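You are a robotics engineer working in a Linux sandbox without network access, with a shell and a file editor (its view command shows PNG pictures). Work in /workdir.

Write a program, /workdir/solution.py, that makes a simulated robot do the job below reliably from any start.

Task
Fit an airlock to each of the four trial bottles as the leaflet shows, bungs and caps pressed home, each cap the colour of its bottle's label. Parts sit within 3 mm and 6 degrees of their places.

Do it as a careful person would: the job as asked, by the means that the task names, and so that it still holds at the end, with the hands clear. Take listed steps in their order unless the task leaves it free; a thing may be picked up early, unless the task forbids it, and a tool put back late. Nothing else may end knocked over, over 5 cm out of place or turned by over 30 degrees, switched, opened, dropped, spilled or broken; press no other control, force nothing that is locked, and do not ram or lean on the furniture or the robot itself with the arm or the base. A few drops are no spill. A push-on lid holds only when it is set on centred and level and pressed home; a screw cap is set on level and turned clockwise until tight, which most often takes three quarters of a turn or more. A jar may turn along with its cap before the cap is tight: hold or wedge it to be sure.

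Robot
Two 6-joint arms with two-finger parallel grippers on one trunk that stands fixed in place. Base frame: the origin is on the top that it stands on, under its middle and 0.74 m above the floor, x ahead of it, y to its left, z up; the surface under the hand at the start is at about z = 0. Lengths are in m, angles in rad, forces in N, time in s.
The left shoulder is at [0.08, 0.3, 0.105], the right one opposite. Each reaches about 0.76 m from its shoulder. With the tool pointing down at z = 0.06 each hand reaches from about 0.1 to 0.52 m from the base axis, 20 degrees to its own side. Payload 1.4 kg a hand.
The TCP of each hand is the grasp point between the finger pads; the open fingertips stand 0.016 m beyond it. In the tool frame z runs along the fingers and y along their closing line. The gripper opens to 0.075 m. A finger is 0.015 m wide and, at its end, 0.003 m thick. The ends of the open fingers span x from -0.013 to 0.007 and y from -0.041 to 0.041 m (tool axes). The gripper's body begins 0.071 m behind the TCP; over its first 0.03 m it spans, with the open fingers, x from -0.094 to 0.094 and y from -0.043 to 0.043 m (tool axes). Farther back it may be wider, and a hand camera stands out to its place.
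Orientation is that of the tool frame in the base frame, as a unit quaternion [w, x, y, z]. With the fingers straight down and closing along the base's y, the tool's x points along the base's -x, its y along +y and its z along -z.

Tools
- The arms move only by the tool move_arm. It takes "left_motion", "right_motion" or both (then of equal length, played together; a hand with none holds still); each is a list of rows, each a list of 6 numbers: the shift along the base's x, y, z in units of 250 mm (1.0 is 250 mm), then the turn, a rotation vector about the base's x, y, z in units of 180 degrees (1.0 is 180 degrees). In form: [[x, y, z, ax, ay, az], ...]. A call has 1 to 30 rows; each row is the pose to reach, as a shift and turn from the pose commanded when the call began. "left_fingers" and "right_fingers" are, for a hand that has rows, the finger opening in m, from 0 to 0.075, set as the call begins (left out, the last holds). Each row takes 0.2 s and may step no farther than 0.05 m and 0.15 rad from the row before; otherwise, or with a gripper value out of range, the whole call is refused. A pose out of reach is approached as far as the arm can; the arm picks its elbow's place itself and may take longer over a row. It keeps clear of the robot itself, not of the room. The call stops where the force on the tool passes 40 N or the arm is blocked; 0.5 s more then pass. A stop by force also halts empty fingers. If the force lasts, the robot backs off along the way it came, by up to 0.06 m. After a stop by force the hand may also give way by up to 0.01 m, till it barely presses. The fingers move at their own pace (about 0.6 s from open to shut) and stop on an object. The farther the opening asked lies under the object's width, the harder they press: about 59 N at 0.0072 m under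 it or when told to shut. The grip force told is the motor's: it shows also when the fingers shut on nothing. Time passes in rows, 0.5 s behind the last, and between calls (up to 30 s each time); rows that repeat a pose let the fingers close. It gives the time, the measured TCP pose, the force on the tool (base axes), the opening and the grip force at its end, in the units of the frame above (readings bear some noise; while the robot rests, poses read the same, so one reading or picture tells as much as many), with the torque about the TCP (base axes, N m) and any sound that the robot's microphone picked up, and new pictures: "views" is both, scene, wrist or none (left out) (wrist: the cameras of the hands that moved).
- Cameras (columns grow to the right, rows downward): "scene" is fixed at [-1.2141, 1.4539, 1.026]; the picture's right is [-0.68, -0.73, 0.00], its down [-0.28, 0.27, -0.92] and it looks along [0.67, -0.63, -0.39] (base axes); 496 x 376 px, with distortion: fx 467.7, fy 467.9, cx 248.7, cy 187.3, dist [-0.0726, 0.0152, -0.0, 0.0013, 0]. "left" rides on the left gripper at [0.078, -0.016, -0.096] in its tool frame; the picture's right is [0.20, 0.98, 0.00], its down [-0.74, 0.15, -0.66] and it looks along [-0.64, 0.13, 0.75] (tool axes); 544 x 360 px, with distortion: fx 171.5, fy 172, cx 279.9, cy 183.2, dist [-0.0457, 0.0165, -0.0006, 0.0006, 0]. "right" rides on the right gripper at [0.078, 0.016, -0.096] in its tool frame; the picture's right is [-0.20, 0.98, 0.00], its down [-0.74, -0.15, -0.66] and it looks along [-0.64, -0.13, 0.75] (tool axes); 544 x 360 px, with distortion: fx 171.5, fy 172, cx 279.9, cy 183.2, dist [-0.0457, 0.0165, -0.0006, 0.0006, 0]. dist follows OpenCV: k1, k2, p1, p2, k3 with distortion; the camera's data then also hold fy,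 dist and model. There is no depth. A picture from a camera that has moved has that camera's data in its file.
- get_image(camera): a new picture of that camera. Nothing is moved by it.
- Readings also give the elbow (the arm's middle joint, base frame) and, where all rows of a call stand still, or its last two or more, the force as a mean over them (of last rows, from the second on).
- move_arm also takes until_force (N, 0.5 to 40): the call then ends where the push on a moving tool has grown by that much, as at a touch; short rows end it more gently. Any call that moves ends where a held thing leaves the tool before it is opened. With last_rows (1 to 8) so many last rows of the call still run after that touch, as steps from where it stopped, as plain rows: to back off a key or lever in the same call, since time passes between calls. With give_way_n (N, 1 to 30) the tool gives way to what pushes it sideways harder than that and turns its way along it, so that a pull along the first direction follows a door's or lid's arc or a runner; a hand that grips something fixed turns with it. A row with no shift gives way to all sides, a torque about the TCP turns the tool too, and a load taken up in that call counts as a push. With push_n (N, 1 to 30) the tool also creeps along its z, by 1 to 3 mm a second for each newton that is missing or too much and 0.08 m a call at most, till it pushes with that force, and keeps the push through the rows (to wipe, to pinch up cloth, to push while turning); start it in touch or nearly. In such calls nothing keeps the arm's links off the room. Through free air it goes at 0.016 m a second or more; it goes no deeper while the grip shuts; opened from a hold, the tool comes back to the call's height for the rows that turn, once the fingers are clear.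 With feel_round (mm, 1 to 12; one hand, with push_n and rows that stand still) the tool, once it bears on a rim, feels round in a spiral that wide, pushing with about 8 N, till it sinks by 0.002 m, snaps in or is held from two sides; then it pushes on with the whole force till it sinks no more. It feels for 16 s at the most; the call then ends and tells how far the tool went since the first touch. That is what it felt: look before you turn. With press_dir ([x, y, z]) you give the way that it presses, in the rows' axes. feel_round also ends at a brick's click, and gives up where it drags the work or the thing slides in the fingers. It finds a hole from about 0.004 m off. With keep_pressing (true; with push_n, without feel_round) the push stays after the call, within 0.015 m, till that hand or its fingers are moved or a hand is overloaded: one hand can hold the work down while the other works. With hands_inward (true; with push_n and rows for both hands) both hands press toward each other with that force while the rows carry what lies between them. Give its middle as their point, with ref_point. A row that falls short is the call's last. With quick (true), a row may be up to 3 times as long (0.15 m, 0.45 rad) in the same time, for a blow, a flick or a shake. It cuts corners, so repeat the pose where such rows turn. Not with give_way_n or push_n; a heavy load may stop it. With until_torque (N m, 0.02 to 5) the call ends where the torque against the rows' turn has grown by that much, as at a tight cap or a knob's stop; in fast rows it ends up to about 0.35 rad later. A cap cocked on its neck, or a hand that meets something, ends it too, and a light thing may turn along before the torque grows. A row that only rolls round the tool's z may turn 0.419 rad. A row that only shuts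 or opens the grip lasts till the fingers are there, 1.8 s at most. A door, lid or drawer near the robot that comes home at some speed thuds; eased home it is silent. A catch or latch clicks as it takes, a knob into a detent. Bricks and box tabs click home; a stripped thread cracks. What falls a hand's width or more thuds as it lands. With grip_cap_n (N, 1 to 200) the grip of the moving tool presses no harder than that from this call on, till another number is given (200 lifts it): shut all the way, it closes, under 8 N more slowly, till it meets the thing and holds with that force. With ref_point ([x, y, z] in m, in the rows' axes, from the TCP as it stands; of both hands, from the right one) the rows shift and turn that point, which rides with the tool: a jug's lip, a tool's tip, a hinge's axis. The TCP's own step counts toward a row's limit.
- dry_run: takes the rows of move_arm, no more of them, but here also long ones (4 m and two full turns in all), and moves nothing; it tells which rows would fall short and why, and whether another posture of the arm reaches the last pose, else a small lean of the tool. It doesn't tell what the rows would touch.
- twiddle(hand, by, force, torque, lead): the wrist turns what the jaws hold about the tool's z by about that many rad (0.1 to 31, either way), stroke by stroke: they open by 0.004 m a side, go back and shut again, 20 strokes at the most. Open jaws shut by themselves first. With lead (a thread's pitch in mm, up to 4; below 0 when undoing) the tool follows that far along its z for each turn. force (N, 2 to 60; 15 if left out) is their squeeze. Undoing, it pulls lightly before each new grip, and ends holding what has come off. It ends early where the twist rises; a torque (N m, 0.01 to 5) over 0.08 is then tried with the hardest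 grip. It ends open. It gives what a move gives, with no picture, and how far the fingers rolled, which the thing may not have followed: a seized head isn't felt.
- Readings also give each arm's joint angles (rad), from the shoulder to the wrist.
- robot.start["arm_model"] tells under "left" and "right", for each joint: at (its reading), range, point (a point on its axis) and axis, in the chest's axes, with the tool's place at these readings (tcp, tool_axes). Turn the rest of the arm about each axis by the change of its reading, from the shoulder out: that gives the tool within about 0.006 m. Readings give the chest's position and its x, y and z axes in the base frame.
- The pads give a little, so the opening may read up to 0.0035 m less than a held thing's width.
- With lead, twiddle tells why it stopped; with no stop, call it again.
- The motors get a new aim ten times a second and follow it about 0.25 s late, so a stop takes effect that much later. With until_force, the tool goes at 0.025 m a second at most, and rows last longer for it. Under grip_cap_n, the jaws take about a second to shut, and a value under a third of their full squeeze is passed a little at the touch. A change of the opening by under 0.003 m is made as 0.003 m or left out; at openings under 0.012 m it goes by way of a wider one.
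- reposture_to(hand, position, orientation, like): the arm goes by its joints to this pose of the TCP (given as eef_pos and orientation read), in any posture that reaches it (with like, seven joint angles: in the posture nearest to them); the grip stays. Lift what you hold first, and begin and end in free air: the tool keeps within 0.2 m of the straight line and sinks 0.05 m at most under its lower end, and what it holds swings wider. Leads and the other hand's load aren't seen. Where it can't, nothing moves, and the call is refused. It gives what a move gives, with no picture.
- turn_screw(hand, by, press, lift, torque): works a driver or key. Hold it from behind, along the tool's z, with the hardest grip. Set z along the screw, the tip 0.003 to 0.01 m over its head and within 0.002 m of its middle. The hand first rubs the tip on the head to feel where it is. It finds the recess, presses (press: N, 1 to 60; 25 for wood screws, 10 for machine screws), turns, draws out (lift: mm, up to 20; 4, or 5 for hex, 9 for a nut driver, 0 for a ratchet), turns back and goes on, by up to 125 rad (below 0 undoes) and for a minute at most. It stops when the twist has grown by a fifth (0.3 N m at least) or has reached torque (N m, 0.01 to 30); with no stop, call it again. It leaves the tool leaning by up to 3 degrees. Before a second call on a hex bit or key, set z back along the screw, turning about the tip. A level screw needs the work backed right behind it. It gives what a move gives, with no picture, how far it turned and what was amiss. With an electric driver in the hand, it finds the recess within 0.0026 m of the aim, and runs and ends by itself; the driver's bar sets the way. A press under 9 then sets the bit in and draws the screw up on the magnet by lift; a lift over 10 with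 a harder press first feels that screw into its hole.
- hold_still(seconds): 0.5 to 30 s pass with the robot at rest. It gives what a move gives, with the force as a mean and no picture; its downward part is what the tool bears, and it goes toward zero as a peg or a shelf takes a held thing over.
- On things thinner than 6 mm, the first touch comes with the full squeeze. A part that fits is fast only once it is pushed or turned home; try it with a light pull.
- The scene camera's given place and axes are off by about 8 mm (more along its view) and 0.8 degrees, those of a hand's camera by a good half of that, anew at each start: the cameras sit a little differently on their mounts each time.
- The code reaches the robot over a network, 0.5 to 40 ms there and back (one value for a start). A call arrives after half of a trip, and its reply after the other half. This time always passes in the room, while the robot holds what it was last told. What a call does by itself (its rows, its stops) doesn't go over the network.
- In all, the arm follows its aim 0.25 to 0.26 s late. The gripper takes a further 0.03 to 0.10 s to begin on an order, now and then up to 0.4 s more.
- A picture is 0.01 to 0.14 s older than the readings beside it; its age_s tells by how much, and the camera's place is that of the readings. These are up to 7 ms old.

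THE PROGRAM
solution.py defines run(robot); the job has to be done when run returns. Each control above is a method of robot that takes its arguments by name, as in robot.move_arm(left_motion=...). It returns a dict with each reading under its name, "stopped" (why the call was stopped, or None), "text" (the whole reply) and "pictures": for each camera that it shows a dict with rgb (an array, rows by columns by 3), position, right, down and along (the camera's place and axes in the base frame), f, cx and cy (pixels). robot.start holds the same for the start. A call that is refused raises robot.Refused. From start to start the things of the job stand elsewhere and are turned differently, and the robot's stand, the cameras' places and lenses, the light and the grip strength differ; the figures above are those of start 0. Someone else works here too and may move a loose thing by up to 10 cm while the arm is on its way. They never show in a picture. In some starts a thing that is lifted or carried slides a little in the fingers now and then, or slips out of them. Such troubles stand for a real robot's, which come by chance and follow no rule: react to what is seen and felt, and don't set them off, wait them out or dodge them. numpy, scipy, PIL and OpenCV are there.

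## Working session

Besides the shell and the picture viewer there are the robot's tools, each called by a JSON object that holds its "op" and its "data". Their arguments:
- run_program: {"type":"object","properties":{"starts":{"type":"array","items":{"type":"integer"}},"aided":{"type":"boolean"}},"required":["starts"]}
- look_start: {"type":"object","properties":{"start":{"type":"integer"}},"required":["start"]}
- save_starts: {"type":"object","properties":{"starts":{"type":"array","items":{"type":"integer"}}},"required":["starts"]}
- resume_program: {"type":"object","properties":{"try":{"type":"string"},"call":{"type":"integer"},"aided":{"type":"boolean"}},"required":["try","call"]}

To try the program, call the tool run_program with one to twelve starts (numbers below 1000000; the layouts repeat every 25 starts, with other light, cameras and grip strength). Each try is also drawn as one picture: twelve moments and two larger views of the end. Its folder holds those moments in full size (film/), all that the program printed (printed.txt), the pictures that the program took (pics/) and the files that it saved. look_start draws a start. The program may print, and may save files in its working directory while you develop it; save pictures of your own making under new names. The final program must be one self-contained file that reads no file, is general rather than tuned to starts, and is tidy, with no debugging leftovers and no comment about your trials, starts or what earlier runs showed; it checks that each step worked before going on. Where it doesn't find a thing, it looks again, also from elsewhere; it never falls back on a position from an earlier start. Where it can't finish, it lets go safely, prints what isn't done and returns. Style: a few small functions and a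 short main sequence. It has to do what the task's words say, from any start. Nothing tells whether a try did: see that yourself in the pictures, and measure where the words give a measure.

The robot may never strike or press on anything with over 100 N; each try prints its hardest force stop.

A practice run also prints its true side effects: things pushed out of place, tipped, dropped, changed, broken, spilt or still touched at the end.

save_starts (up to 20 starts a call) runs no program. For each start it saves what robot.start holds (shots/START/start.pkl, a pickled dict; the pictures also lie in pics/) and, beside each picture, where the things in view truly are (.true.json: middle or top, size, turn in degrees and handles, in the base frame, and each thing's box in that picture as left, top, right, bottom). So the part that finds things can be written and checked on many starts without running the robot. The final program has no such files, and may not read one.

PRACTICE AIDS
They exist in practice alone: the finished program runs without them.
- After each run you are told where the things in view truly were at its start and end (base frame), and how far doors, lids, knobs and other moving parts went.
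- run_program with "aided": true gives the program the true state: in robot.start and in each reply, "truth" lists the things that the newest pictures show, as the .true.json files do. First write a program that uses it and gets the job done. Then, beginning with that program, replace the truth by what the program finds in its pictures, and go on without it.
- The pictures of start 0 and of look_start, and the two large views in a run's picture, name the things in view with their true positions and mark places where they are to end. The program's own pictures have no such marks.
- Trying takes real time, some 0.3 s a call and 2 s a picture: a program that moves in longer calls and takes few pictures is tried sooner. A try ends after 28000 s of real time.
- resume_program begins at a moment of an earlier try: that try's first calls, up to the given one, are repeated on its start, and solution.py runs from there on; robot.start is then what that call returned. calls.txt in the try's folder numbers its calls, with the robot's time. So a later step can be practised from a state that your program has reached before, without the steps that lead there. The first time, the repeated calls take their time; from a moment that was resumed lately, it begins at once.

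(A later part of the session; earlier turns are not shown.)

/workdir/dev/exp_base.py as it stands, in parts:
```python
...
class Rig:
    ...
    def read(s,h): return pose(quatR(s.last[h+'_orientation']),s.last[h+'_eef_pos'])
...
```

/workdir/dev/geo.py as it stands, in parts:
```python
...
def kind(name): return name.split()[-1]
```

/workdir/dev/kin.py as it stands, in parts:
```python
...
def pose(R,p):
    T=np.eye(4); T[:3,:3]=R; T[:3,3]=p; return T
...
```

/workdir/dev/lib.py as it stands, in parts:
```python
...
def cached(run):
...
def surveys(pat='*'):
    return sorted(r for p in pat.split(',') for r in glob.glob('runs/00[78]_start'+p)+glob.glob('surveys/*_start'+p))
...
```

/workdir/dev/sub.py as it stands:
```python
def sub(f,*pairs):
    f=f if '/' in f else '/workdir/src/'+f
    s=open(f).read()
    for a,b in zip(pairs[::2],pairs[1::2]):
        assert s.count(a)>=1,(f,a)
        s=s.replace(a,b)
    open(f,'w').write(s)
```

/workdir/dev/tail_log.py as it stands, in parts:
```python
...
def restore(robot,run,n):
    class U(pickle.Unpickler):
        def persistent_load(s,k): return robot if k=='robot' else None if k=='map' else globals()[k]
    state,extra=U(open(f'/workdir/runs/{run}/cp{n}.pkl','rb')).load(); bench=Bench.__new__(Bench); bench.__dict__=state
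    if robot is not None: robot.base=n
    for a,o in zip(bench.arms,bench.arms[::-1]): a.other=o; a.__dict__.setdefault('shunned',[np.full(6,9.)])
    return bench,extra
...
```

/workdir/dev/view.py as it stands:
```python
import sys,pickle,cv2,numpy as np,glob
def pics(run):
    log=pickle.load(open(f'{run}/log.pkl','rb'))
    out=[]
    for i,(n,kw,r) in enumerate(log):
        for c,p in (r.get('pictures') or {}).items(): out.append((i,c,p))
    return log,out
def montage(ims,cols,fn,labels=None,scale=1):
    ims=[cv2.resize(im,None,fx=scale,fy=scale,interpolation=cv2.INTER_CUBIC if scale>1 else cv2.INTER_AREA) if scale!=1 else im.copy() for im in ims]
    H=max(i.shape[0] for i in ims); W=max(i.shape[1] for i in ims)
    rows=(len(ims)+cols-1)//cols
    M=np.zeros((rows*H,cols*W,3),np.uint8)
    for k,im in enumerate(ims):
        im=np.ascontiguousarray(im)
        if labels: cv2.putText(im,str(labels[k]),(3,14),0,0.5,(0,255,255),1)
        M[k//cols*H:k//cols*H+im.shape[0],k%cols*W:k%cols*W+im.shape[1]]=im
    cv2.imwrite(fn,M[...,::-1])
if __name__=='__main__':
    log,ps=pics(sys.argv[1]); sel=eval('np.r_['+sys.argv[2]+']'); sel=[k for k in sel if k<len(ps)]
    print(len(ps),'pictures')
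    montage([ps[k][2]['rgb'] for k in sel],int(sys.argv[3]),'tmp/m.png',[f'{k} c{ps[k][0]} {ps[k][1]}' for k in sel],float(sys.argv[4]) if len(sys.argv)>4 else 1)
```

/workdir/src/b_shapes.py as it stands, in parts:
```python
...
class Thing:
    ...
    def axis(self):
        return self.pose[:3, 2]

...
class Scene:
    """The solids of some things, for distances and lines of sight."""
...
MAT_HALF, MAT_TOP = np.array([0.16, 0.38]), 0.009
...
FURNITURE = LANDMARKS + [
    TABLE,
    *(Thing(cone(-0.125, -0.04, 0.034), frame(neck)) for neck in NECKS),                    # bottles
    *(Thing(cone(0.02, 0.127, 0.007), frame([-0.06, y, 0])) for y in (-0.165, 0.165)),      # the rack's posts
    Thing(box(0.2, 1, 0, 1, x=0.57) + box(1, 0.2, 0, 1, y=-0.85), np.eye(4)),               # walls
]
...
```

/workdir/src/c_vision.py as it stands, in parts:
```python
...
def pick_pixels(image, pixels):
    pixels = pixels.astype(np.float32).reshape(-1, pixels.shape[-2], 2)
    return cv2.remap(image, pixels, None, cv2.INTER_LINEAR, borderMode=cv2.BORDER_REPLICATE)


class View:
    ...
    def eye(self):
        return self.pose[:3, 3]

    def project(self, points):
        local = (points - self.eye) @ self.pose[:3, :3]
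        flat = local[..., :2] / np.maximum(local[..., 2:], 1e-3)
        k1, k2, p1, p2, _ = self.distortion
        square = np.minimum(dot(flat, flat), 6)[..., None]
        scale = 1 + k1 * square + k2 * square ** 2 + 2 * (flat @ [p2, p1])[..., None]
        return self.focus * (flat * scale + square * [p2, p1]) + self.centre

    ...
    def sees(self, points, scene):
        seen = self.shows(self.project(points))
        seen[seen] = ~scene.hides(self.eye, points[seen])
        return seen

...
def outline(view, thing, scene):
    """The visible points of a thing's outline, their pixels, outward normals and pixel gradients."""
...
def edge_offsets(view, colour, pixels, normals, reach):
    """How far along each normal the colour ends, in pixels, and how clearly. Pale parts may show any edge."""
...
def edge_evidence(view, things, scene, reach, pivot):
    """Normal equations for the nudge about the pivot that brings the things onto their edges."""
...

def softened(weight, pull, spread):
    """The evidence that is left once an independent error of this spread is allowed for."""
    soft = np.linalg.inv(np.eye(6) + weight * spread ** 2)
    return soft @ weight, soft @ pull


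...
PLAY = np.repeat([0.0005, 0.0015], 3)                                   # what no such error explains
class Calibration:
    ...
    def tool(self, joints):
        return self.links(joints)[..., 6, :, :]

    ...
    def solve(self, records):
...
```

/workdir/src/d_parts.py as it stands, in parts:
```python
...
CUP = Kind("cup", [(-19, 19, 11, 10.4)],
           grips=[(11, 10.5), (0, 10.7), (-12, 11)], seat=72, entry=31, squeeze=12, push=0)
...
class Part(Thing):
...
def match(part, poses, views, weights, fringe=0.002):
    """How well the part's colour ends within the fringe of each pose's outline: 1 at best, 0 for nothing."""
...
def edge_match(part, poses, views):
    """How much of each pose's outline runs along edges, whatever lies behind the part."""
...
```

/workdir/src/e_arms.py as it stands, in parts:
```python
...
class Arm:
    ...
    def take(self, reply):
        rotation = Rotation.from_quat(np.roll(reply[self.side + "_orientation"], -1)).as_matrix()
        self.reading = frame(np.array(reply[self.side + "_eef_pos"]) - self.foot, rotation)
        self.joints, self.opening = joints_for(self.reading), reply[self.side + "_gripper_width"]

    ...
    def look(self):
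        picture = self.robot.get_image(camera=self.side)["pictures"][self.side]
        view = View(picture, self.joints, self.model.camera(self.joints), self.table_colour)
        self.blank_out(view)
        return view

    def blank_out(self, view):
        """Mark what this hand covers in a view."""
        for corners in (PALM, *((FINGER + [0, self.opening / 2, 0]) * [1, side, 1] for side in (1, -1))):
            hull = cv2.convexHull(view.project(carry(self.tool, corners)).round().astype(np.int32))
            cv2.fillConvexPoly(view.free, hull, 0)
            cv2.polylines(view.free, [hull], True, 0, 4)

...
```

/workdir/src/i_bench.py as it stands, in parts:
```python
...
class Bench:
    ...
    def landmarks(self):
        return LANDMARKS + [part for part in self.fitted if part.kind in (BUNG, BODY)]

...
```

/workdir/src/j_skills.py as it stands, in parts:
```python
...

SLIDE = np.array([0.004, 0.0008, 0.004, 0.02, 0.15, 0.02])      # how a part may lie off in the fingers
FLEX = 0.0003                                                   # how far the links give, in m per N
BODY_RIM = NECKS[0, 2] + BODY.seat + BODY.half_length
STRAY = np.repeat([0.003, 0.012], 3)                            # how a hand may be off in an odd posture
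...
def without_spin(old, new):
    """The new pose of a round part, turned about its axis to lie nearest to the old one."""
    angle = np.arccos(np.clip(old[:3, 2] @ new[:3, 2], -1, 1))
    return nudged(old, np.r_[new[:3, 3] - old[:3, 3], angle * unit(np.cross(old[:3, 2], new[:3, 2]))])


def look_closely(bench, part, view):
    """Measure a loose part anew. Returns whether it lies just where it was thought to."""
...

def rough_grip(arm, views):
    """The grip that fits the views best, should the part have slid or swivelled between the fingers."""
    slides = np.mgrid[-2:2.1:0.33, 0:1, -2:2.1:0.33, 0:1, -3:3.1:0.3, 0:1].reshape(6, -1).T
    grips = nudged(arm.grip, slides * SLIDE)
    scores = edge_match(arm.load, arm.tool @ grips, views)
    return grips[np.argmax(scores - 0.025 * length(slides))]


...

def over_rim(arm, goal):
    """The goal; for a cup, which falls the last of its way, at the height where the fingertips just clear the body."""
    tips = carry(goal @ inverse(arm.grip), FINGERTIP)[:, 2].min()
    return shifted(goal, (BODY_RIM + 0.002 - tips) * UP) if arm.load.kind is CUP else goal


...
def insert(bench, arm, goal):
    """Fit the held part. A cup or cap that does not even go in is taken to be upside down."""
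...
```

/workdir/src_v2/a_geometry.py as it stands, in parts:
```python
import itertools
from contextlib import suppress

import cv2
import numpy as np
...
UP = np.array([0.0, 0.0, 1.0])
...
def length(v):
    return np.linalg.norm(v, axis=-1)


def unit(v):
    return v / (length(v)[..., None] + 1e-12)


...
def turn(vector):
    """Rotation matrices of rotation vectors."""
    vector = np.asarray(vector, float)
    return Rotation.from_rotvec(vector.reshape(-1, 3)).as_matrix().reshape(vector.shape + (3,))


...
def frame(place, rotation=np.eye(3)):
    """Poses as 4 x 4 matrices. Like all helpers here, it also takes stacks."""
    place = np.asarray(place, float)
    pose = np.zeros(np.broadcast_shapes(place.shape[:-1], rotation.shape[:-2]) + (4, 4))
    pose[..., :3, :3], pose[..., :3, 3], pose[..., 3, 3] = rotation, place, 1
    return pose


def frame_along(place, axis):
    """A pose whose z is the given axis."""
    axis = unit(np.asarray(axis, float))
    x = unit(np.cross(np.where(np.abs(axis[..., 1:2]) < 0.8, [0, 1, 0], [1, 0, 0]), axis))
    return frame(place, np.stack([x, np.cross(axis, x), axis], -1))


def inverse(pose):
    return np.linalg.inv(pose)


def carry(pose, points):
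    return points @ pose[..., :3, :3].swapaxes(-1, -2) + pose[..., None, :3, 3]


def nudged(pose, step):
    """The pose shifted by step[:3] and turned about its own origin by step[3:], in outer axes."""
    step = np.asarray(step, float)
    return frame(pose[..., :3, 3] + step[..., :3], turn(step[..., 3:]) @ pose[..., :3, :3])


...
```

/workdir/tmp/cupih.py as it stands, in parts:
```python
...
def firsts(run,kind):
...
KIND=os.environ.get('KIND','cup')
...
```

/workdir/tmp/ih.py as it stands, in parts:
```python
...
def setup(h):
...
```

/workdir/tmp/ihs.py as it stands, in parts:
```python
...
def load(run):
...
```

```bash
cd /workdir
cat > tmp/bore2.py <<'E'
import sys,re; sys.path.insert(0,'dev')
from lib import *
exec(open('dev/tail_log.py').read())
# samples: (label closed=1/open=0, view, pose with +z end toward the view, scene things)
S=[]
def add(tag,v,pose,closed_axis,things):
    for end in (1,-1):
        face=pose[:3,3]+end*.019*pose[:3,2]; cs=end*unit(v.eye-face)@pose[:3,2]; d=length(v.eye-face)
        if cs>.25 and d<.45 and v.sees(face[None],Scene(things))[0]:
            S.append(dict(tag=tag,closed=end*pose[:3,2]@closed_axis>0,cs=cs,d=d,view={**v.__dict__,'image':v.image.astype(np.float16),'maps':{}} if 0 else None,pose=frame_along(pose[:3,3],end*pose[:3,2]),patch=None))
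            g=np.stack(np.mgrid[-.014:.0141:.001,-.014:.0141:.001,0:1],-1)[:,:,0]; pts=carry(S[-1]['pose'],g+.019*UP)
            S[-1]['patch']=pick_pixels(v.image,v.project(pts)); S[-1]['seen']=v.sees(pts.reshape(-1,3),Scene(things)).reshape(29,29); S[-1]['lying']=abs(pose[2,2])<.7
def outward(p):
    return np.r_[np.sign(p[:2])*(np.abs(p[:2])>MAT_HALF-.005),0]
for run in surveys():
    views,P,M,start=cached(run)
    for k,c,p in pickle.load(open('cache/det'+run[-3:]+'.pkl','rb')):
        if k=='cup':
            for v in views: add('s'+run[-3:],v,p,UP if abs(p[2,2])>.7 else outward(p[:3,3]),FURNITURE)
for run in sorted(glob.glob('runs/022*')+glob.glob('runs/028*')):
    log=None; name=run[5:]; cps=sorted(int(f.split('cp')[-1][:-4]) for f in glob.glob(run+'/cp*'))
    for l in open(run+'/trace.txt'):
        m=re.match(r'c(\d+) t\d+\s+end ([\d.]+) \[(.*?)\] \[(.*?)\]',l)
        if m and int(m[1])>70:
            n=int(m[1]); log=log or pickle.load(open(run+'/log.pkl','rb'))
            if log[n][0]!='get_image': continue
            B,_=restore(None,name,max(c for c in cps if c<=n)); arm=B.arms[log[n][1]['camera']=='right']; r=log[n][2]; last=next(log[i][2] for i in range(n,0,-1) if 'left_eef_pos' in log[i][2])
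            for a in B.arms: a.take(last); a.load=None
            class R:
                def get_image(s,camera): return r
            arm.robot=R(); v=B.look(arm); pl=np.array(m[3].split(),float)/1000; part=Part(CUP,frame_along(pl,np.array(m[4].split(),float)),'cup'); B.loose=[part]; B.look_at=lambda *a:[]
            try: look_closely(B,part,v)
            except Trouble: continue
            print(name,n,(part.place*1000).round(),part.axis,outward(pl)); add(f'c{name[:3]}{name[-3:]}/{n}',v,part.pose,UP if abs(part.axis[2])>.7 else outward(pl),FURNITURE)
pickle.dump(S,open('cache/bore.pkl','wb')); print(len(S),sum(s['lying'] for s in S))
E
python3 tmp/bore2.py; cat > tmp/bore3.py <<'E'
import sys; sys.path.insert(0,'dev')
from lib import *
S=pickle.load(open('cache/bore.pkl','rb')); L=sorted([s for s in S if s['lying'] and s['cs']>.4 and s['d']<.33],key=lambda s:(s['closed'],s['d']))
ims=[cv2.resize((s['patch']*(.5+.5*s['seen'][...,None])).clip(0,255).astype(np.uint8),None,fx=4,fy=4,interpolation=cv2.INTER_CUBIC) for s in L]
montage(ims,12,'tmp/m.png',[f"{s['tag'][-7:]} {'C' if s['closed'] else 'O'}{s['d']*100:.0f}" for s in L],1); print(len(L))
E
python3 tmp/bore3.py
```

```text
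022_start109 378 [-189. -117.   11.] [-1. -0. -0.] [-1. -0.  0.]
022_start114 411 [  39. -399.   15.] [-0.2 -1.   0.2] [ 0. -1.  0.]
022_start114 421 [-179. -213.   11.] [-1.  0. -0.] [-1. -0.  0.]
022_start121 332 [  48. -407.   11.] [-0.  1. -0.] [ 0. -1.  0.]
022_start121 358 [ 193. -387.   11.] [-1.   0.2 -0. ] [ 1. -1.  0.]
022_start122 402 [-176. -109.   11.] [-1.  0. -0.] [-1. -0.  0.]
028_start101 389 [ -50. -401.   11.] [-0.  1. -0.] [-0. -1.  0.]
028_start102 374 [ 153. -401.   11.] [ 0.  1. -0.] [ 0. -1.  0.]
028_start111 370 [ -71. -408.   11.] [-0.1 -1.  -0. ] [-0. -1.  0.]
028_start111 399 [-129. -412.   11.] [-0.1 -1.  -0. ] [-0. -1.  0.]
028_start118 378 [ -27. -406.   11.] [ 0.1 -1.  -0. ] [-0. -1.  0.]
028_start121 334 [  49. -407.   11.] [-0.  1. -0.] [ 0. -1.  0.]
028_start121 506 [ 195. -387.   11.] [ 1.  -0.2 -0. ] [ 1. -1.  0.]
028_start122 399 [-178. -110.   11.] [-1.  0. -0.] [-1. -0.  0.]
513 47
23
```

View /workdir/tmp/m.png

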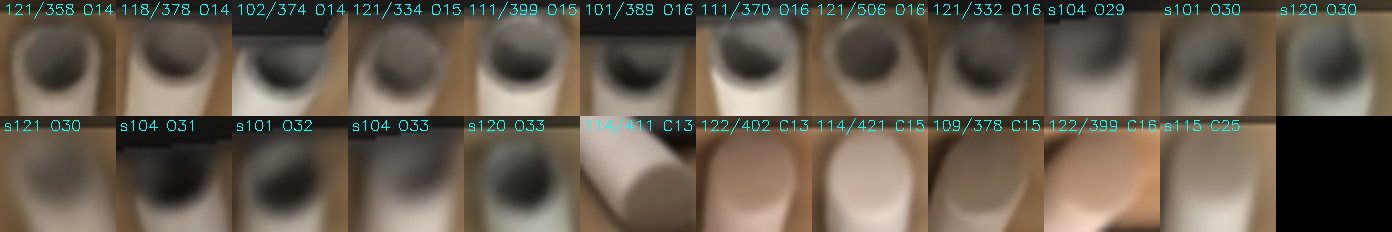

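```bash
cd /workdir && cat > tmp/bore4.py <<'E'
import sys; sys.path.insert(0,'dev')
from lib import *
S=pickle.load(open('cache/bore.pkl','rb')); rr=np.hypot(*np.mgrid[-14:15,-14:15])
def feats(s):
    b=s['patch'].mean(-1)+10; out=[]
    for r in (4.5,6,7.5):
        x=b[(rr<=r)&s['seen']]; lo,hi=np.percentile(x,[8,92]) if len(x) else (1,1); out.append(np.log(hi/lo))
    x=b[(rr<=7)&s['seen']]; out.append(np.log(np.percentile(x,10)/np.percentile(b[(rr<=10)&s['seen']],85)))
    return out
for lo,hi in ((0,.2),(.2,.27),(.27,.35),(.35,.45)):
  for cl,ch in ((.25,.45),(.45,1)):
    for closed in (1,0):
        F=np.array([feats(s) for s in S if lo<s['d']<=hi and cl<s['cs']<=ch and s['closed']==closed and '114/411' not in s['tag']])
        if len(F): print(lo,hi,cl,'C' if closed else 'O',len(F),*[np.percentile(F[:,i],[50,90,100] if closed else [0,10,50]).round(2) for i in range(3)])
E
python3 tmp/bore4.py
```

```text
0 0.2 0.45 C 4 [0.12 0.14 0.14] [0.15 0.17 0.18] [0.2  0.22 0.22]
0 0.2 0.45 O 9 [0.22 0.28 0.5 ] [0.31 0.34 0.58] [0.45 0.49 0.76]
0.2 0.27 0.25 C 4 [0.12 0.14 0.14] [0.16 0.19 0.2 ] [0.21 0.28 0.3 ]
0.2 0.27 0.45 C 188 [0.02 0.04 0.06] [0.03 0.05 0.15] [0.04 0.06 0.41]
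0.27 0.35 0.25 C 1 [0.12 0.12 0.12] [0.17 0.17 0.17] [0.26 0.26 0.26]
0.27 0.35 0.25 O 5 [0.12 0.13 0.17] [0.17 0.21 0.28] [0.24 0.29 0.45]
0.27 0.35 0.45 C 174 [0.02 0.04 0.79] [0.03 0.06 1.14] [0.04 0.13 1.32]
0.27 0.35 0.45 O 11 [0.1  0.11 0.47] [0.13 0.17 0.59] [0.21 0.25 0.62]
0.35 0.45 0.25 C 9 [0.03 0.14 0.19] [0.05 0.19 0.27] [0.11 0.25 0.37]
0.35 0.45 0.25 O 2 [0.06 0.08 0.15] [0.09 0.11 0.2 ] [0.13 0.15 0.25]
0.35 0.45 0.45 C 96 [0.02 0.1  0.49] [0.04 0.13 0.69] [0.07 0.23 0.91]
0.35 0.45 0.45 O 9 [0.11 0.18 0.25] [0.22 0.24 0.33] [0.31 0.32 0.44]
```

```bash
cd /workdir && sed -i "s/S\[-1\]\['lying'\]=/S[-1]['eye']=carry(inverse(S[-1]['pose']),v.eye[None])[0]; S[-1]['lying']=/" tmp/bore2.py && python3 tmp/bore2.py | tail -1 && cat > tmp/bore4.py <<'E'
import sys; sys.path.insert(0,'dev')
from lib import *
S=pickle.load(open('cache/bore.pkl','rb')); G=np.stack(np.mgrid[-14:15,-14:15],-1); rr=length(G)
def feats(s):
    b=s['patch'].mean(-1)+10; out=[]; t=G@unit(s['eye'][:2])
    for r,p in ((5,10),(6.5,10),(6.5,50),(8,20)):
        near,far=b[(rr<=r)&(t>0)],b[(rr<=r)&(t<=0)&s['seen']]
        out.append(np.log(np.percentile(far,100-p)/np.percentile(near,p)) if len(far) else 0)
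    return out
for lo,hi in ((0,.2),(.2,.27),(.27,.35),(.35,.45)):
  for cl,ch in ((.25,.45),(.45,1)):
    for closed in (1,0):
        F=np.array([feats(s) for s in S if lo<s['d']<=hi and cl<s['cs']<=ch and s['closed']==closed and '114/411' not in s['tag']])
        if len(F): print(lo,hi,cl,'C' if closed else 'O',len(F),*[np.percentile(F[:,i],[50,90,100] if closed else [0,10,50]).round(2) for i in range(4)])
E
python3 tmp/bore4.py
```

```text
513 47
0 0.2 0.45 C 4 [0.03 0.06 0.06] [0.04 0.09 0.1 ] [-0.08 -0.06 -0.06] [-0.    0.04  0.06]
0 0.2 0.45 O 9 [0.32 0.32 0.64] [0.34 0.44 0.64] [0.16 0.17 0.33] [0.33 0.39 0.55]
0.2 0.27 0.25 C 4 [0.   0.02 0.02] [0.   0.03 0.04] [-0.09 -0.08 -0.07] [-0.03  0.    0.01]
0.2 0.27 0.45 C 188 [0.02 0.04 0.07] [0.02 0.05 0.09] [-0.    0.01  0.05] [0.02 0.05 0.09]
0.27 0.35 0.25 C 1 [0.01 0.01 0.01] [0.05 0.05 0.05] [-0.08 -0.08 -0.08] [0. 0. 0.]
0.27 0.35 0.25 O 5 [-0.    0.    0.06] [-0.04 -0.01  0.06] [-0.3  -0.28 -0.13] [-0.14 -0.11  0.  ]
0.27 0.35 0.45 C 174 [0.02 0.04 0.8 ] [0.03 0.08 1.02] [0.   0.01 0.14] [0.02 0.1  0.98]
0.27 0.35 0.45 O 11 [0.11 0.14 0.24] [0.14 0.19 0.28] [-0.25 -0.12  0.06] [0.04 0.09 0.25]
0.35 0.45 0.25 C 9 [0.02 0.1  0.16] [0.04 0.13 0.21] [-0.01  0.03  0.09] [0.03 0.13 0.21]
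0.35 0.45 0.25 O 2 [0.02 0.03 0.08] [0.04 0.06 0.13] [-0.07 -0.07 -0.05] [0.05 0.06 0.12]
0.35 0.45 0.45 C 96 [0.01 0.07 0.36] [0.02 0.13 0.4 ] [-0.01  0.02  0.3 ] [0.02 0.12 0.4 ]
0.35 0.45 0.45 O 9 [0.08 0.14 0.27] [0.09 0.2  0.31] [-0.18 -0.09  0.07] [0.02 0.12 0.31]
```

```bash
cd /workdir && grep -v "view \|grab\|slide False" runs/028_start101/trace.txt | cut -c1-150 | tail -42 | uniq -c -f2 | head -40; grep -h TROUBLE runs/028_*/trace.txt | cut -d' ' -f3- | sort | uniq -c | sort -rn | cut -c1-200
```

```text
      1 c594 t1123 plan right green [-108.5 -290.3   16.5] tilt 0 pitch 35 merit 0.95 goal
      1 c598 t1132   close True 0.83 err [-0.2  0.6 -0.5] tilt 0.1/0 true [-108. -292.   17.]
      1 c608 t1156   hand 2 [ 0.1  0.3 -1.2  1. ] err [-0.4 -0.4  0.2] tilt 0.7/0 true [-60. -40. 255.]
      1 c612 t1162   slide True [-0.5 -0.3  1.9]/1 [-0.3 -0.1  2. ]/1
      1 c615 t1167   press True snap 10:224/10 15:222/17 0:225/-1
      1 c618 t1170 FIT green True
      1 c618 t1170 plan left yellow [-158.5 -136.8   16.1] tilt 6 pitch 35 merit 0.94 goal
      1 c624 t1184   close False 0.55 err [-3.7 -2.5 -1.3] tilt 26.1/0 true [-158. -136.   17.]
      1 c624 t1184 plan right yellow [-161.7 -138.5   15.7] tilt 26 pitch 40 merit 0.76 goal
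      1 c631 t1206   close False 0.71 err [-0.2  1.6 -0.7] tilt 14.6/0 true [-158. -136.   17.]
      1 c631 t1206 plan left yellow [-158.2 -134.4   16.3] tilt 15 pitch 35 merit 0.81 goal
      1 c637 t1224   close True 0.68 err [-1.7 -1.  -1.6] tilt 15.7/0 true [-158. -136.   17.]
      1 c647 t1243   hand 2 [-1.2  0.2 -1.2  5.7] err [-0.2  0.8 -0.5] tilt 5.5/14 true [-61.  39. 255.]
      1 c652 t1249   hand 2 [-2.7  0.1 -0.  -0.9] err [-0.5 -0.2  2.8] tilt 1.9/11 true [-61.  37. 258.]
      1 c660 t1262   slide True [ 1.1 -3.  12.8]/7 [ 1.8 -2.7  2. ]/8
      1 c662 t1266   press True snap 10:216/15 0:218/6
      1 c665 t1270 FIT yellow True
      1 c665 t1270 plan left red [ -38.4 -277.    16.5] tilt 0 pitch 40 merit 0.93 goal
      1 c672 t1285   close True 0.80 err [-1.2 -1.  -0.4] tilt 0.2/0 true [ -39. -281.   17.]
      1 c683 t1309   hand 2 [-1.5 -0.1 -1.8 -1.3] err [-0.7  0.5  1.1] tilt 1.6/0 true [-59. 119. 256.]
      1 c694 t1325   hand 2 [-0.  -0.  -0.5  0. ] err [-0.6  1.1  0.6] tilt 0.2/2 true [-60. 119. 252.]
      1 c751 t1416   hand 2 [ 0.2  0.  -1.1 13.2] err [-0.6  1.5  0. ] tilt 13.1/12 true [-60. 119. 253.]
      1 c756 t1421   hand 2 [-0.1  0.2  0.   0.3] err [-0.5  1.4 -0.3] tilt 0.5/1 true [-59. 120. 254.]
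      1 c810 t1512 TROUBLE the cap does not go home
      2 c813 t1524 TROUBLE the left arm was held up: it fell short
      9 c815 t1529 TROUBLE the cap lies badly in the fingers
      1 c815 t1529 FIT red False
      6 c815 t1529 TROUBLE the cap lies badly in the fingers
     15 TROUBLE the cap lies badly in the fingers
      6 TROUBLE there is no free way for the left arm
      2 TROUBLE there is no free way for the right arm
      2 TROUBLE the left arm was held up: it fell short
      2 TROUBLE the cup does not go home
      1 TROUBLE the right arm was held up: stopped in row 13 (right hand): the held thing left the tool; the commanded pose is now the measured one
      1 TROUBLE the left arm was held up: row 4 (row 4: the arm would meet the robot's body; short by 0.004 m and 0.0 rad)
      1 TROUBLE the cup lies badly in the fingers
      1 TROUBLE the cap does not go home
      1 TROUBLE the bung is not where it was seen
```

```bash
cd /workdir && for s in 117 118 121 116; do echo == $s; grep -B3 -A3 "no free way\|held up" runs/028_start$s/trace.txt | cut -c1-150 | head -32; done
```

```text
== 117
c254 t513   press True  10:176/10 0:180/3
c257 t518 FIT body True
c257 t518 plan left body [228. 269.  17.] tilt 90 pitch 120 merit 0.21 DETOUR [ 20. 450.  17.]
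c259 t529 TROUBLE there is no free way for the left arm
c260 t532 plan left body [228. 269.  17.] tilt 90 pitch 120 merit 0.21 DETOUR [ 20. 450.  17.]
c265 t549   close True 0.60 err [ 3.  -0.7  0. ] tilt 90.3/90 true [224. 269.  17.]
c268 t555   grab w 7.7 g 42
--
c492 t972   press True snap 10:223/10 15:221/16 0:226/1
c495 t976 FIT yellow True
c495 t976 plan left red [-149.8 -114.6   16.5] tilt 0 pitch 35 merit 0.95 goal
c498 t985 TROUBLE there is no free way for the left arm
c498 t985 plan left red [-149.8 -114.6   16.5] tilt 0 pitch 35 merit 0.95 goal
c503 t998   close True 0.51 err [-3.3 -2.  -0.5] tilt 0.2/0 true [-150. -115.   17.]
c506 t1004   grab w 40.3 g 27
== 118
c257 t471   press True  10:175/10 0:179/1
c260 t475 FIT body True
c260 t475 plan left body [176.4 232.8  17. ] tilt 90 pitch 100 merit 0.27 goal
c262 t487 TROUBLE there is no free way for the left arm
c262 t487 plan left body [176.4 232.8  17. ] tilt 90 pitch 100 merit 0.27 goal
c263 t496 TROUBLE there is no free way for the left arm
c263 t496 plan left body [176.4 232.8  17. ] tilt 90 pitch 100 merit 0.27 goal
c264 t504 TROUBLE there is no free way for the left arm
c264 t504 plan left body [176.4 232.8  17. ] tilt 90 pitch 100 merit 0.27 goal
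c265 t513 TROUBLE there is no free way for the left arm
c265 t513 plan left body [176.4 232.8  17. ] tilt 90 pitch 100 merit 0.27 goal
c270 t535   close True 0.71 err [ 1.3 -0.8  0. ] tilt 90.0/90 true [175. 233.  17.]
c273 t541   grab w 32.5 g 25
--
c429 t849 plan right green [ -36.6 -234.9   16.5] tilt 0 pitch 35 merit 0.95 goal
c433 t857   close True 0.85 err [-0.3 -1.3 -0.5] tilt 0.0/0 true [ -37. -235.   17.]
c436 t863   grab w 39.9 g 26
c439 t875 TROUBLE the right arm was held up: stopped in row 13 (right hand): the held thing left the tool; the commanded pose is now the measured one
c440 t876   view right 0.92 [ -97.2 -110.   149.4] dq 0.3
c442 t878   view right 0.94 [ -69.1 -128.   149.7] dq 0.2
c444 t880   missing 2 []
== 121
c126 t247   press True snap 10:145/8 15:143/14 0:146/-0
c129 t250 FIT bung True
c129 t250 plan right bung [-189.2   84.4   16.3] tilt 90 pitch -80 merit 0.22 DETOUR [65.  90.  25.3]
c131 t262 TROUBLE there is no free way for the right arm
c131 t262 plan right bung [-189.2   84.4   16.3] tilt 90 pitch -80 merit 0.22 DETOUR [65.  90.  25.3]
c136 t281   close True 0.81 err [-1.1  2.1  0.3] tilt 90.0/90 true [-189.   84.   16.]
c143 t294   grab w 28.2 g 16
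--
c211 t437   close True 0.64 err [0.1 2.1 0. ] tilt 0.2/0 true [  7. 392.  46.]
c214 t443   grab w 33.0 g 26
c217 t452   view right 0.59 [-117.4 -114.4   89.5] dq 4.3
c217 t452 TROUBLE there is no free way for the right arm
c217 t452   view right 0.75 [-174.9 -118.3  118.1] dq 0.6
c221 t456   hand 2 [-0.2  0.3 -0.1 -2.4] err [-0.   1.   0.1] tilt 2.6/1 true [-61. -38. 226.]
c227 t466   slide True [ 1.2  0.1 11.1]/-3 [ 0.2 -0.4  3. ]/0
== 116
c370 t711 FIT cup True
c370 t711 plan left cup [-104.6 -216.9   28. ] tilt 0 pitch 50 merit 0.89 goal
c377 t729   close True 0.44 err [-1.3 -1.2  0. ] tilt 0.1/0 true [-104. -217.   28.]
c379 t732 TROUBLE the left arm was held up: row 4 (row 4: the arm would meet the robot's body; short by 0.004 m and 0.0 rad)
c380 t734 plan right cup [-105.3 -218.2   28. ] tilt 0 pitch 55 merit 0.89 goal
c387 t758   close True 0.47 err [-0.8  1.1  0.1] tilt 0.1/0 true [-104. -217.   28.]
c391 t765   grab w 20.5 g 13
```

```bash
cd /workdir && T="patch('find_in_hand','np.diag(SLIDE ** -2)','np.diag((SLIDE*[1,%s,1,%s,.15,%s]) ** -2)'%s); patch('rough_grip','-3:3.1:0.3','0:1')"; python3 tmp/cupih.py 028 "$(printf "$T" 1 1 1 '')" "$(printf "$T" 2 3 3 '')" "$(printf "$T" 2 6 6 '')" "$(printf "$T" 1 4 4 ",'frame(part.place)','frame(arm.tool[:3,3])'")" 2>&1 | grep -v patch
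```

```text
   47 mean [-0.23  0.12  0.43] xy 0.92 z 0.73 | level: pitch 0.34 roll 0.18 | tilted: diff 3.25 101/332:1/12 120/309:1/5 122/315:0/6 122/352:1/5
   47 mean [-0.27  0.18  0.45] xy 0.94 z 0.73 | level: pitch 0.34 roll 0.70 | tilted: diff 2.69 101/332:1/12 122/315:1/6
   47 mean [-0.27  0.21  0.44] xy 0.94 z 0.72 | level: pitch 0.33 roll 0.96 | tilted: diff 2.46 101/332:1/12 122/315:4/6
   47 mean [-0.22  0.13  0.45] xy 0.94 z 0.73 | level: pitch 0.34 roll 0.77 | tilted: diff 2.70 101/332:1/12 122/315:4/6
```

```bash
cd /workdir && cat >> tmp/cupih.py <<'E'
        for t in range(7):
            if (A[:,4]==t).any(): print('     true',t,np.sort(A[A[:,4]==t,3]).round(1))
E
T="patch('find_in_hand','np.diag(SLIDE ** -2)','np.diag((SLIDE*[1,%s,1,%s,.15,%s]) ** -2)'%s); patch('rough_grip','-3:3.1:0.3','0:1')"; python3 tmp/cupih.py 028 "$(printf "$T" 2 6 6 '')" "$(printf "$T" 2 6 6 ",'(6, 4, 3, 2, 2)','(6,4,3,2,2,1.5,1.5,1.5)'")" 2>&1 | grep -v patch
```

```text
   47 mean [-0.27  0.21  0.44] xy 0.94 z 0.72 | level: pitch 0.33 roll 0.96 | tilted: diff 2.46 101/332:1/12 122/315:4/6
     true 0 [0.5 0.7 1.1 1.6 1.6]
     true 1 [0.3 0.3 0.4 0.5 0.5 0.7 1.  1.1 1.1 1.4 1.5 1.6 1.7 1.9 2.2]
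     true 2 [0.8 0.8 0.8 1.3 1.7 2.  2.1 2.6 3.3 3.4 3.9]
     true 3 [0.8 1.6 2.  2.1 2.3 2.5 3.  3.4 3.8 4.1]
     true 4 [1.7 3.9]
     true 5 [3.7 4.9]
     true 6 [3.6]
   47 mean [-0.3   0.23  0.48] xy 0.97 z 0.77 | level: pitch 0.42 roll 1.09 | tilted: diff 2.38 101/332:1/12 122/315:4/6
     true 0 [0.9 0.9 1.2 1.7 2.1]
     true 1 [0.3 0.4 0.4 0.6 0.8 1.  1.1 1.3 1.3 1.5 1.7 1.7 1.8 2.1 2.2]
     true 2 [0.8 0.9 1.  1.3 1.8 1.9 2.2 2.5 2.7 3.5 4.5]
     true 3 [0.9 1.4 1.7 2.4 2.8 2.8 2.9 3.2 3.5 3.8]
     true 4 [2.2 4. ]
     true 5 [3.8 5.3]
     true 6 [4.]
```

```bash
cd /workdir && cp -r src src_v3 && PYTHONPATH=dev python3 - <<'E'
from sub import sub
s=open('src/j_skills.py').read()
a=s.index('def rough_grip'); b=s.index('def over_rim')
s=s[:a]+'''def rough_grip(arm, views, slide):
    """The grip that fits the views best, should the part have slid or swivelled between the fingers."""
    slides = np.mgrid[-2:2.1:0.33, 0:1, -2:2.1:0.33, 0:1, -3:3.1:0.3, 0:1].reshape(6, -1).T
    grips = nudged(arm.grip, slides * slide)
    scores = edge_match(arm.load, arm.tool @ grips, views)
    return grips[np.argmax(scores - 0.025 * length(slides))]


def fit_grip(bench, arm, views, slide):
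    """Fit the grip to the views, together with how far each camera strays from where it is thought to be.

    Returns how well it fits, the grip, and the motion from where the hand is thought to be to where it is.
    """
    part, axes, pick = arm.load, np.kron(np.eye(2), arm.tool[:3, :3]), np.eye(len(views) + 1)
    part.pose, views = arm.tool @ rough_grip(arm, views, slide), [copy(view) for view in views]
    poses, pivot, state = np.array([each.pose for each in [part] + views]), frame(part.place), np.zeros((len(pick), 6))
    trust = block_diag(axes @ np.diag(slide ** -2) @ axes.T, *[np.diag(STRAY ** -2)] * len(views))
    for reach in (6, 4, 3, 2, 2):
        scene, weight, pull = Scene(bench.things() + [part]), trust, -trust @ state.ravel()
        for view, own in zip(views, pick[1:]):
            for things, mix in ((bench.landmarks(), -own), ([part], pick[0] + pick[1] - own)):
                more = softened(*edge_evidence(view, things, scene, reach, pivot[:3, 3]), PLAY / 2)
                weight, pull = weight + np.kron(np.outer(mix, mix), more[0]), pull + np.kron(mix, more[1])
        state += np.linalg.solve(weight, pull).reshape(-1, 6)
        slid, *strays = nudged(pivot, state) @ inverse(pivot)
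        for each, pose in zip([part] + views, ([strays[0] @ slid] + strays) @ poses):
            each.pose = pose
    grip = without_spin(arm.grip, inverse(arm.tool) @ slid @ poses[0])
    return sum(share_on_edges(view, part, scene) for view in views), grip, strays[0]


def find_in_hand(bench, arm, views):
    """Measure the grip in the holding hand's view and others. A swivel is believed only where they show it clearly.

    Returns how the hand strays.
    """
    views[0].pose = arm.tool @ arm.model.mount
    for view in views[1:]:
        arm.blank_out(view)
    plain, swivelled = (fit_grip(bench, arm, views, slide) for slide in (arm.load.kind.slide, SWIVEL))
    _, arm.grip, stray = swivelled if swivelled[0] > plain[0] + 0.15 else plain
    return stray


'''+s[b:]
open('src/j_skills.py','w').write(s)
sub('j_skills.py','arm.load.kind.slide, SWIVEL','SLIDE, SWIVEL',
'SLIDE = np.array([0.004, 0.0008, 0.004, 0.02, 0.15, 0.02])      # how a part may lie off in the fingers\n','SLIDE = np.array([0.004, 0.0012, 0.004, 0.07, 0.025, 0.07])     # how a part may lie off in the fingers\nSWIVEL = SLIDE * [1, 1, 1, 1, 6, 1]                             # and how, once it has swivelled\n')
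sub('a_geometry.py','from contextlib import suppress\n','from contextlib import suppress\nfrom copy import copy\n')
sub('c_vision.py','def softened(','''def share_on_edges(view, thing, scene):
    _, pixels, normals, _ = outline(view, thing, scene)
    if not len(pixels):
        return 0
    offsets, clarity = edge_offsets(view, thing.colour, pixels, normals, 2)
    return np.mean(clarity * np.exp(-2 * offsets ** 2))


def softened(''')
E
cat > tmp/two.py <<'E'
import sys; sys.path.insert(0,'tmp')
from cupih import *
def one(run):
    cv2.setNumThreads(1); out=[]
    for h in firsts(run,KIND):
        if h['true']['tilt']>5: continue
        for sw in (0,.2*(-1)**h['n']):
            b,arm,V=setup(h); arm.load=Part(getattr(lib,KIND.upper()),arm.load.pose,h['colour']); V[0].pose=arm.tool@arm.model.mount
            for v in V[1:]: arm.blank_out(v)
            piv=frame([0,0,.005]); arm.grip=piv@frame(np.zeros(3),turn([0,sw,0]))@inverse(piv)@arm.grip; row=[sw]
            for sl in (lib.SLIDE,lib.SWIVEL):
                sc,g,st=lib.fit_grip(b,arm,V,sl); pose=st@arm.tool@g; e=(pose[:3,3]+h['origin']-h['true']['centre'])*1000
                row+=[length(e[:2]),np.degrees(np.arccos(pose[2,2]))-h['true']['tilt'],sc,e[2]]
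            if row[1]<9: out.append(row)
    return out
runs=[os.path.basename(r) for p in sys.argv[1].split(',') for r in sorted(glob.glob(f'runs/{p}*'))]
for s in sys.argv[2:] or ['']:
  exec(s,lib.__dict__); A=np.array(sum(Pool(2).map(one,runs),[])); rms=lambda x:np.sqrt(np.mean(x**2)); print(KIND,s[:80])
  for nm,B in (('still',A[A[:,0]==0]),('swivelled',A[A[:,0]!=0])):
    print('  ',nm,len(B),'tight xy %.2f tilt %.2f z %.2f score %.2f loose xy %.2f tilt %.2f'%tuple(rms(B[:,i]) for i in(1,2,4,3,5,6)),'gain>',[(t,int((B[:,7]-B[:,3]>t).sum())) for t in(.05,.1,.15,.2)])
E
for k in cup bung body cap; do KIND=$k python3 tmp/two.py 028 '' 'SLIDE[[3,5]]=SWIVEL[[3,5]]=.025'; done
```

```text
cup 
   still 45 tight xy 0.92 tilt 0.99 z 0.81 score 1.16 loose xy 0.94 tilt 1.96 gain> [(0.05, 9), (0.1, 5), (0.15, 4), (0.2, 1)]
   swivelled 45 tight xy 1.72 tilt 8.60 z 0.97 score 0.79 loose xy 1.02 tilt 2.63 gain> [(0.05, 40), (0.1, 40), (0.15, 39), (0.2, 35)]
cup SLIDE[[3,5]]=SWIVEL[[3,5]]=.025
   still 45 tight xy 0.92 tilt 1.60 z 0.81 score 1.14 loose xy 0.94 tilt 1.95 gain> [(0.05, 11), (0.1, 5), (0.15, 2), (0.2, 1)]
   swivelled 45 tight xy 1.73 tilt 8.51 z 0.96 score 0.76 loose xy 0.99 tilt 2.55 gain> [(0.05, 41), (0.1, 41), (0.15, 40), (0.2, 35)]
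bung 
   still 48 tight xy 0.95 tilt 1.26 z 1.09 score 1.04 loose xy 0.94 tilt 1.44 gain> [(0.05, 5), (0.1, 1), (0.15, 0), (0.2, 0)]
   swivelled 48 tight xy 1.17 tilt 9.20 z 1.22 score 0.72 loose xy 0.93 tilt 1.61 gain> [(0.05, 47), (0.1, 46), (0.15, 45), (0.2, 40)]
bung SLIDE[[3,5]]=SWIVEL[[3,5]]=.025
   still 48 tight xy 0.95 tilt 1.08 z 1.08 score 1.03 loose xy 0.92 tilt 1.13 gain> [(0.05, 4), (0.1, 1), (0.15, 0), (0.2, 0)]
   swivelled 48 tight xy 1.18 tilt 9.09 z 1.22 score 0.70 loose xy 0.92 tilt 1.37 gain> [(0.05, 48), (0.1, 46), (0.15, 44), (0.2, 40)]
body 
   still 48 tight xy 1.29 tilt 0.74 z 0.76 score 1.12 loose xy 1.35 tilt 1.38 gain> [(0.05, 1), (0.1, 0), (0.15, 0), (0.2, 0)]
   swivelled 45 tight xy 4.07 tilt 8.82 z 1.60 score 0.63 loose xy 1.41 tilt 1.55 gain> [(0.05, 42), (0.1, 42), (0.15, 40), (0.2, 37)]
body SLIDE[[3,5]]=SWIVEL[[3,5]]=.025
   still 48 tight xy 1.28 tilt 0.68 z 0.76 score 1.12 loose xy 1.34 tilt 1.34 gain> [(0.05, 0), (0.1, 0), (0.15, 0), (0.2, 0)]
   swivelled 45 tight xy 4.03 tilt 8.77 z 1.63 score 0.63 loose xy 1.40 tilt 1.51 gain> [(0.05, 42), (0.1, 42), (0.15, 40), (0.2, 37)]
cap 
   still 43 tight xy 0.76 tilt 0.82 z 0.58 score 1.45 loose xy 0.69 tilt 1.43 gain> [(0.05, 8), (0.1, 4), (0.15, 3), (0.2, 2)]
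   swivelled 43 tight xy 2.49 tilt 9.03 z 1.63 score 0.72 loose xy 0.76 tilt 1.50 gain> [(0.05, 43), (0.1, 43), (0.15, 43), (0.2, 43)]
cap SLIDE[[3,5]]=SWIVEL[[3,5]]=.025
   still 43 tight xy 0.75 tilt 1.07 z 0.57 score 1.44 loose xy 0.69 tilt 1.51 gain> [(0.05, 7), (0.1, 5), (0.15, 2), (0.2, 2)]
   swivelled 43 tight xy 2.51 tilt 8.98 z 1.62 score 0.70 loose xy 0.74 tilt 1.57 gain> [(0.05, 43), (0.1, 43), (0.15, 43), (0.2, 43)]
```

```bash
cd /workdir && K='CUP=Kind("cup",[(-19,19,%s,%s)],[(11,10.5)],72,31,12,0)'; KIND=cup python3 tmp/two.py 028 "$(printf "$K" 11 11)" "$(printf "$K" 10.7 10.7)" "$(printf "$K" 10.4 10.4)" "$(printf "$K" 11.3 11.3)" | grep -v swivelled
```

```text
cup CUP=Kind("cup",[(-19,19,11,11)],[(11,10.5)],72,31,12,0)
   still 45 tight xy 0.79 tilt 1.09 z 0.76 score 1.18 loose xy 0.93 tilt 2.19 gain> [(0.05, 7), (0.1, 4), (0.15, 3), (0.2, 0)]
cup CUP=Kind("cup",[(-19,19,10.7,10.7)],[(11,10.5)],72,31,12,0)
   still 45 tight xy 0.86 tilt 1.08 z 0.73 score 1.16 loose xy 1.01 tilt 2.10 gain> [(0.05, 6), (0.1, 4), (0.15, 3), (0.2, 2)]
cup CUP=Kind("cup",[(-19,19,10.4,10.4)],[(11,10.5)],72,31,12,0)
   still 45 tight xy 1.03 tilt 1.23 z 0.77 score 1.03 loose xy 1.07 tilt 1.63 gain> [(0.05, 11), (0.1, 4), (0.15, 1), (0.2, 0)]
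cup CUP=Kind("cup",[(-19,19,11.3,11.3)],[(11,10.5)],72,31,12,0)
   still 45 tight xy 0.90 tilt 1.20 z 0.86 score 1.10 loose xy 0.99 tilt 2.10 gain> [(0.05, 6), (0.1, 3), (0.15, 1), (0.2, 1)]
```

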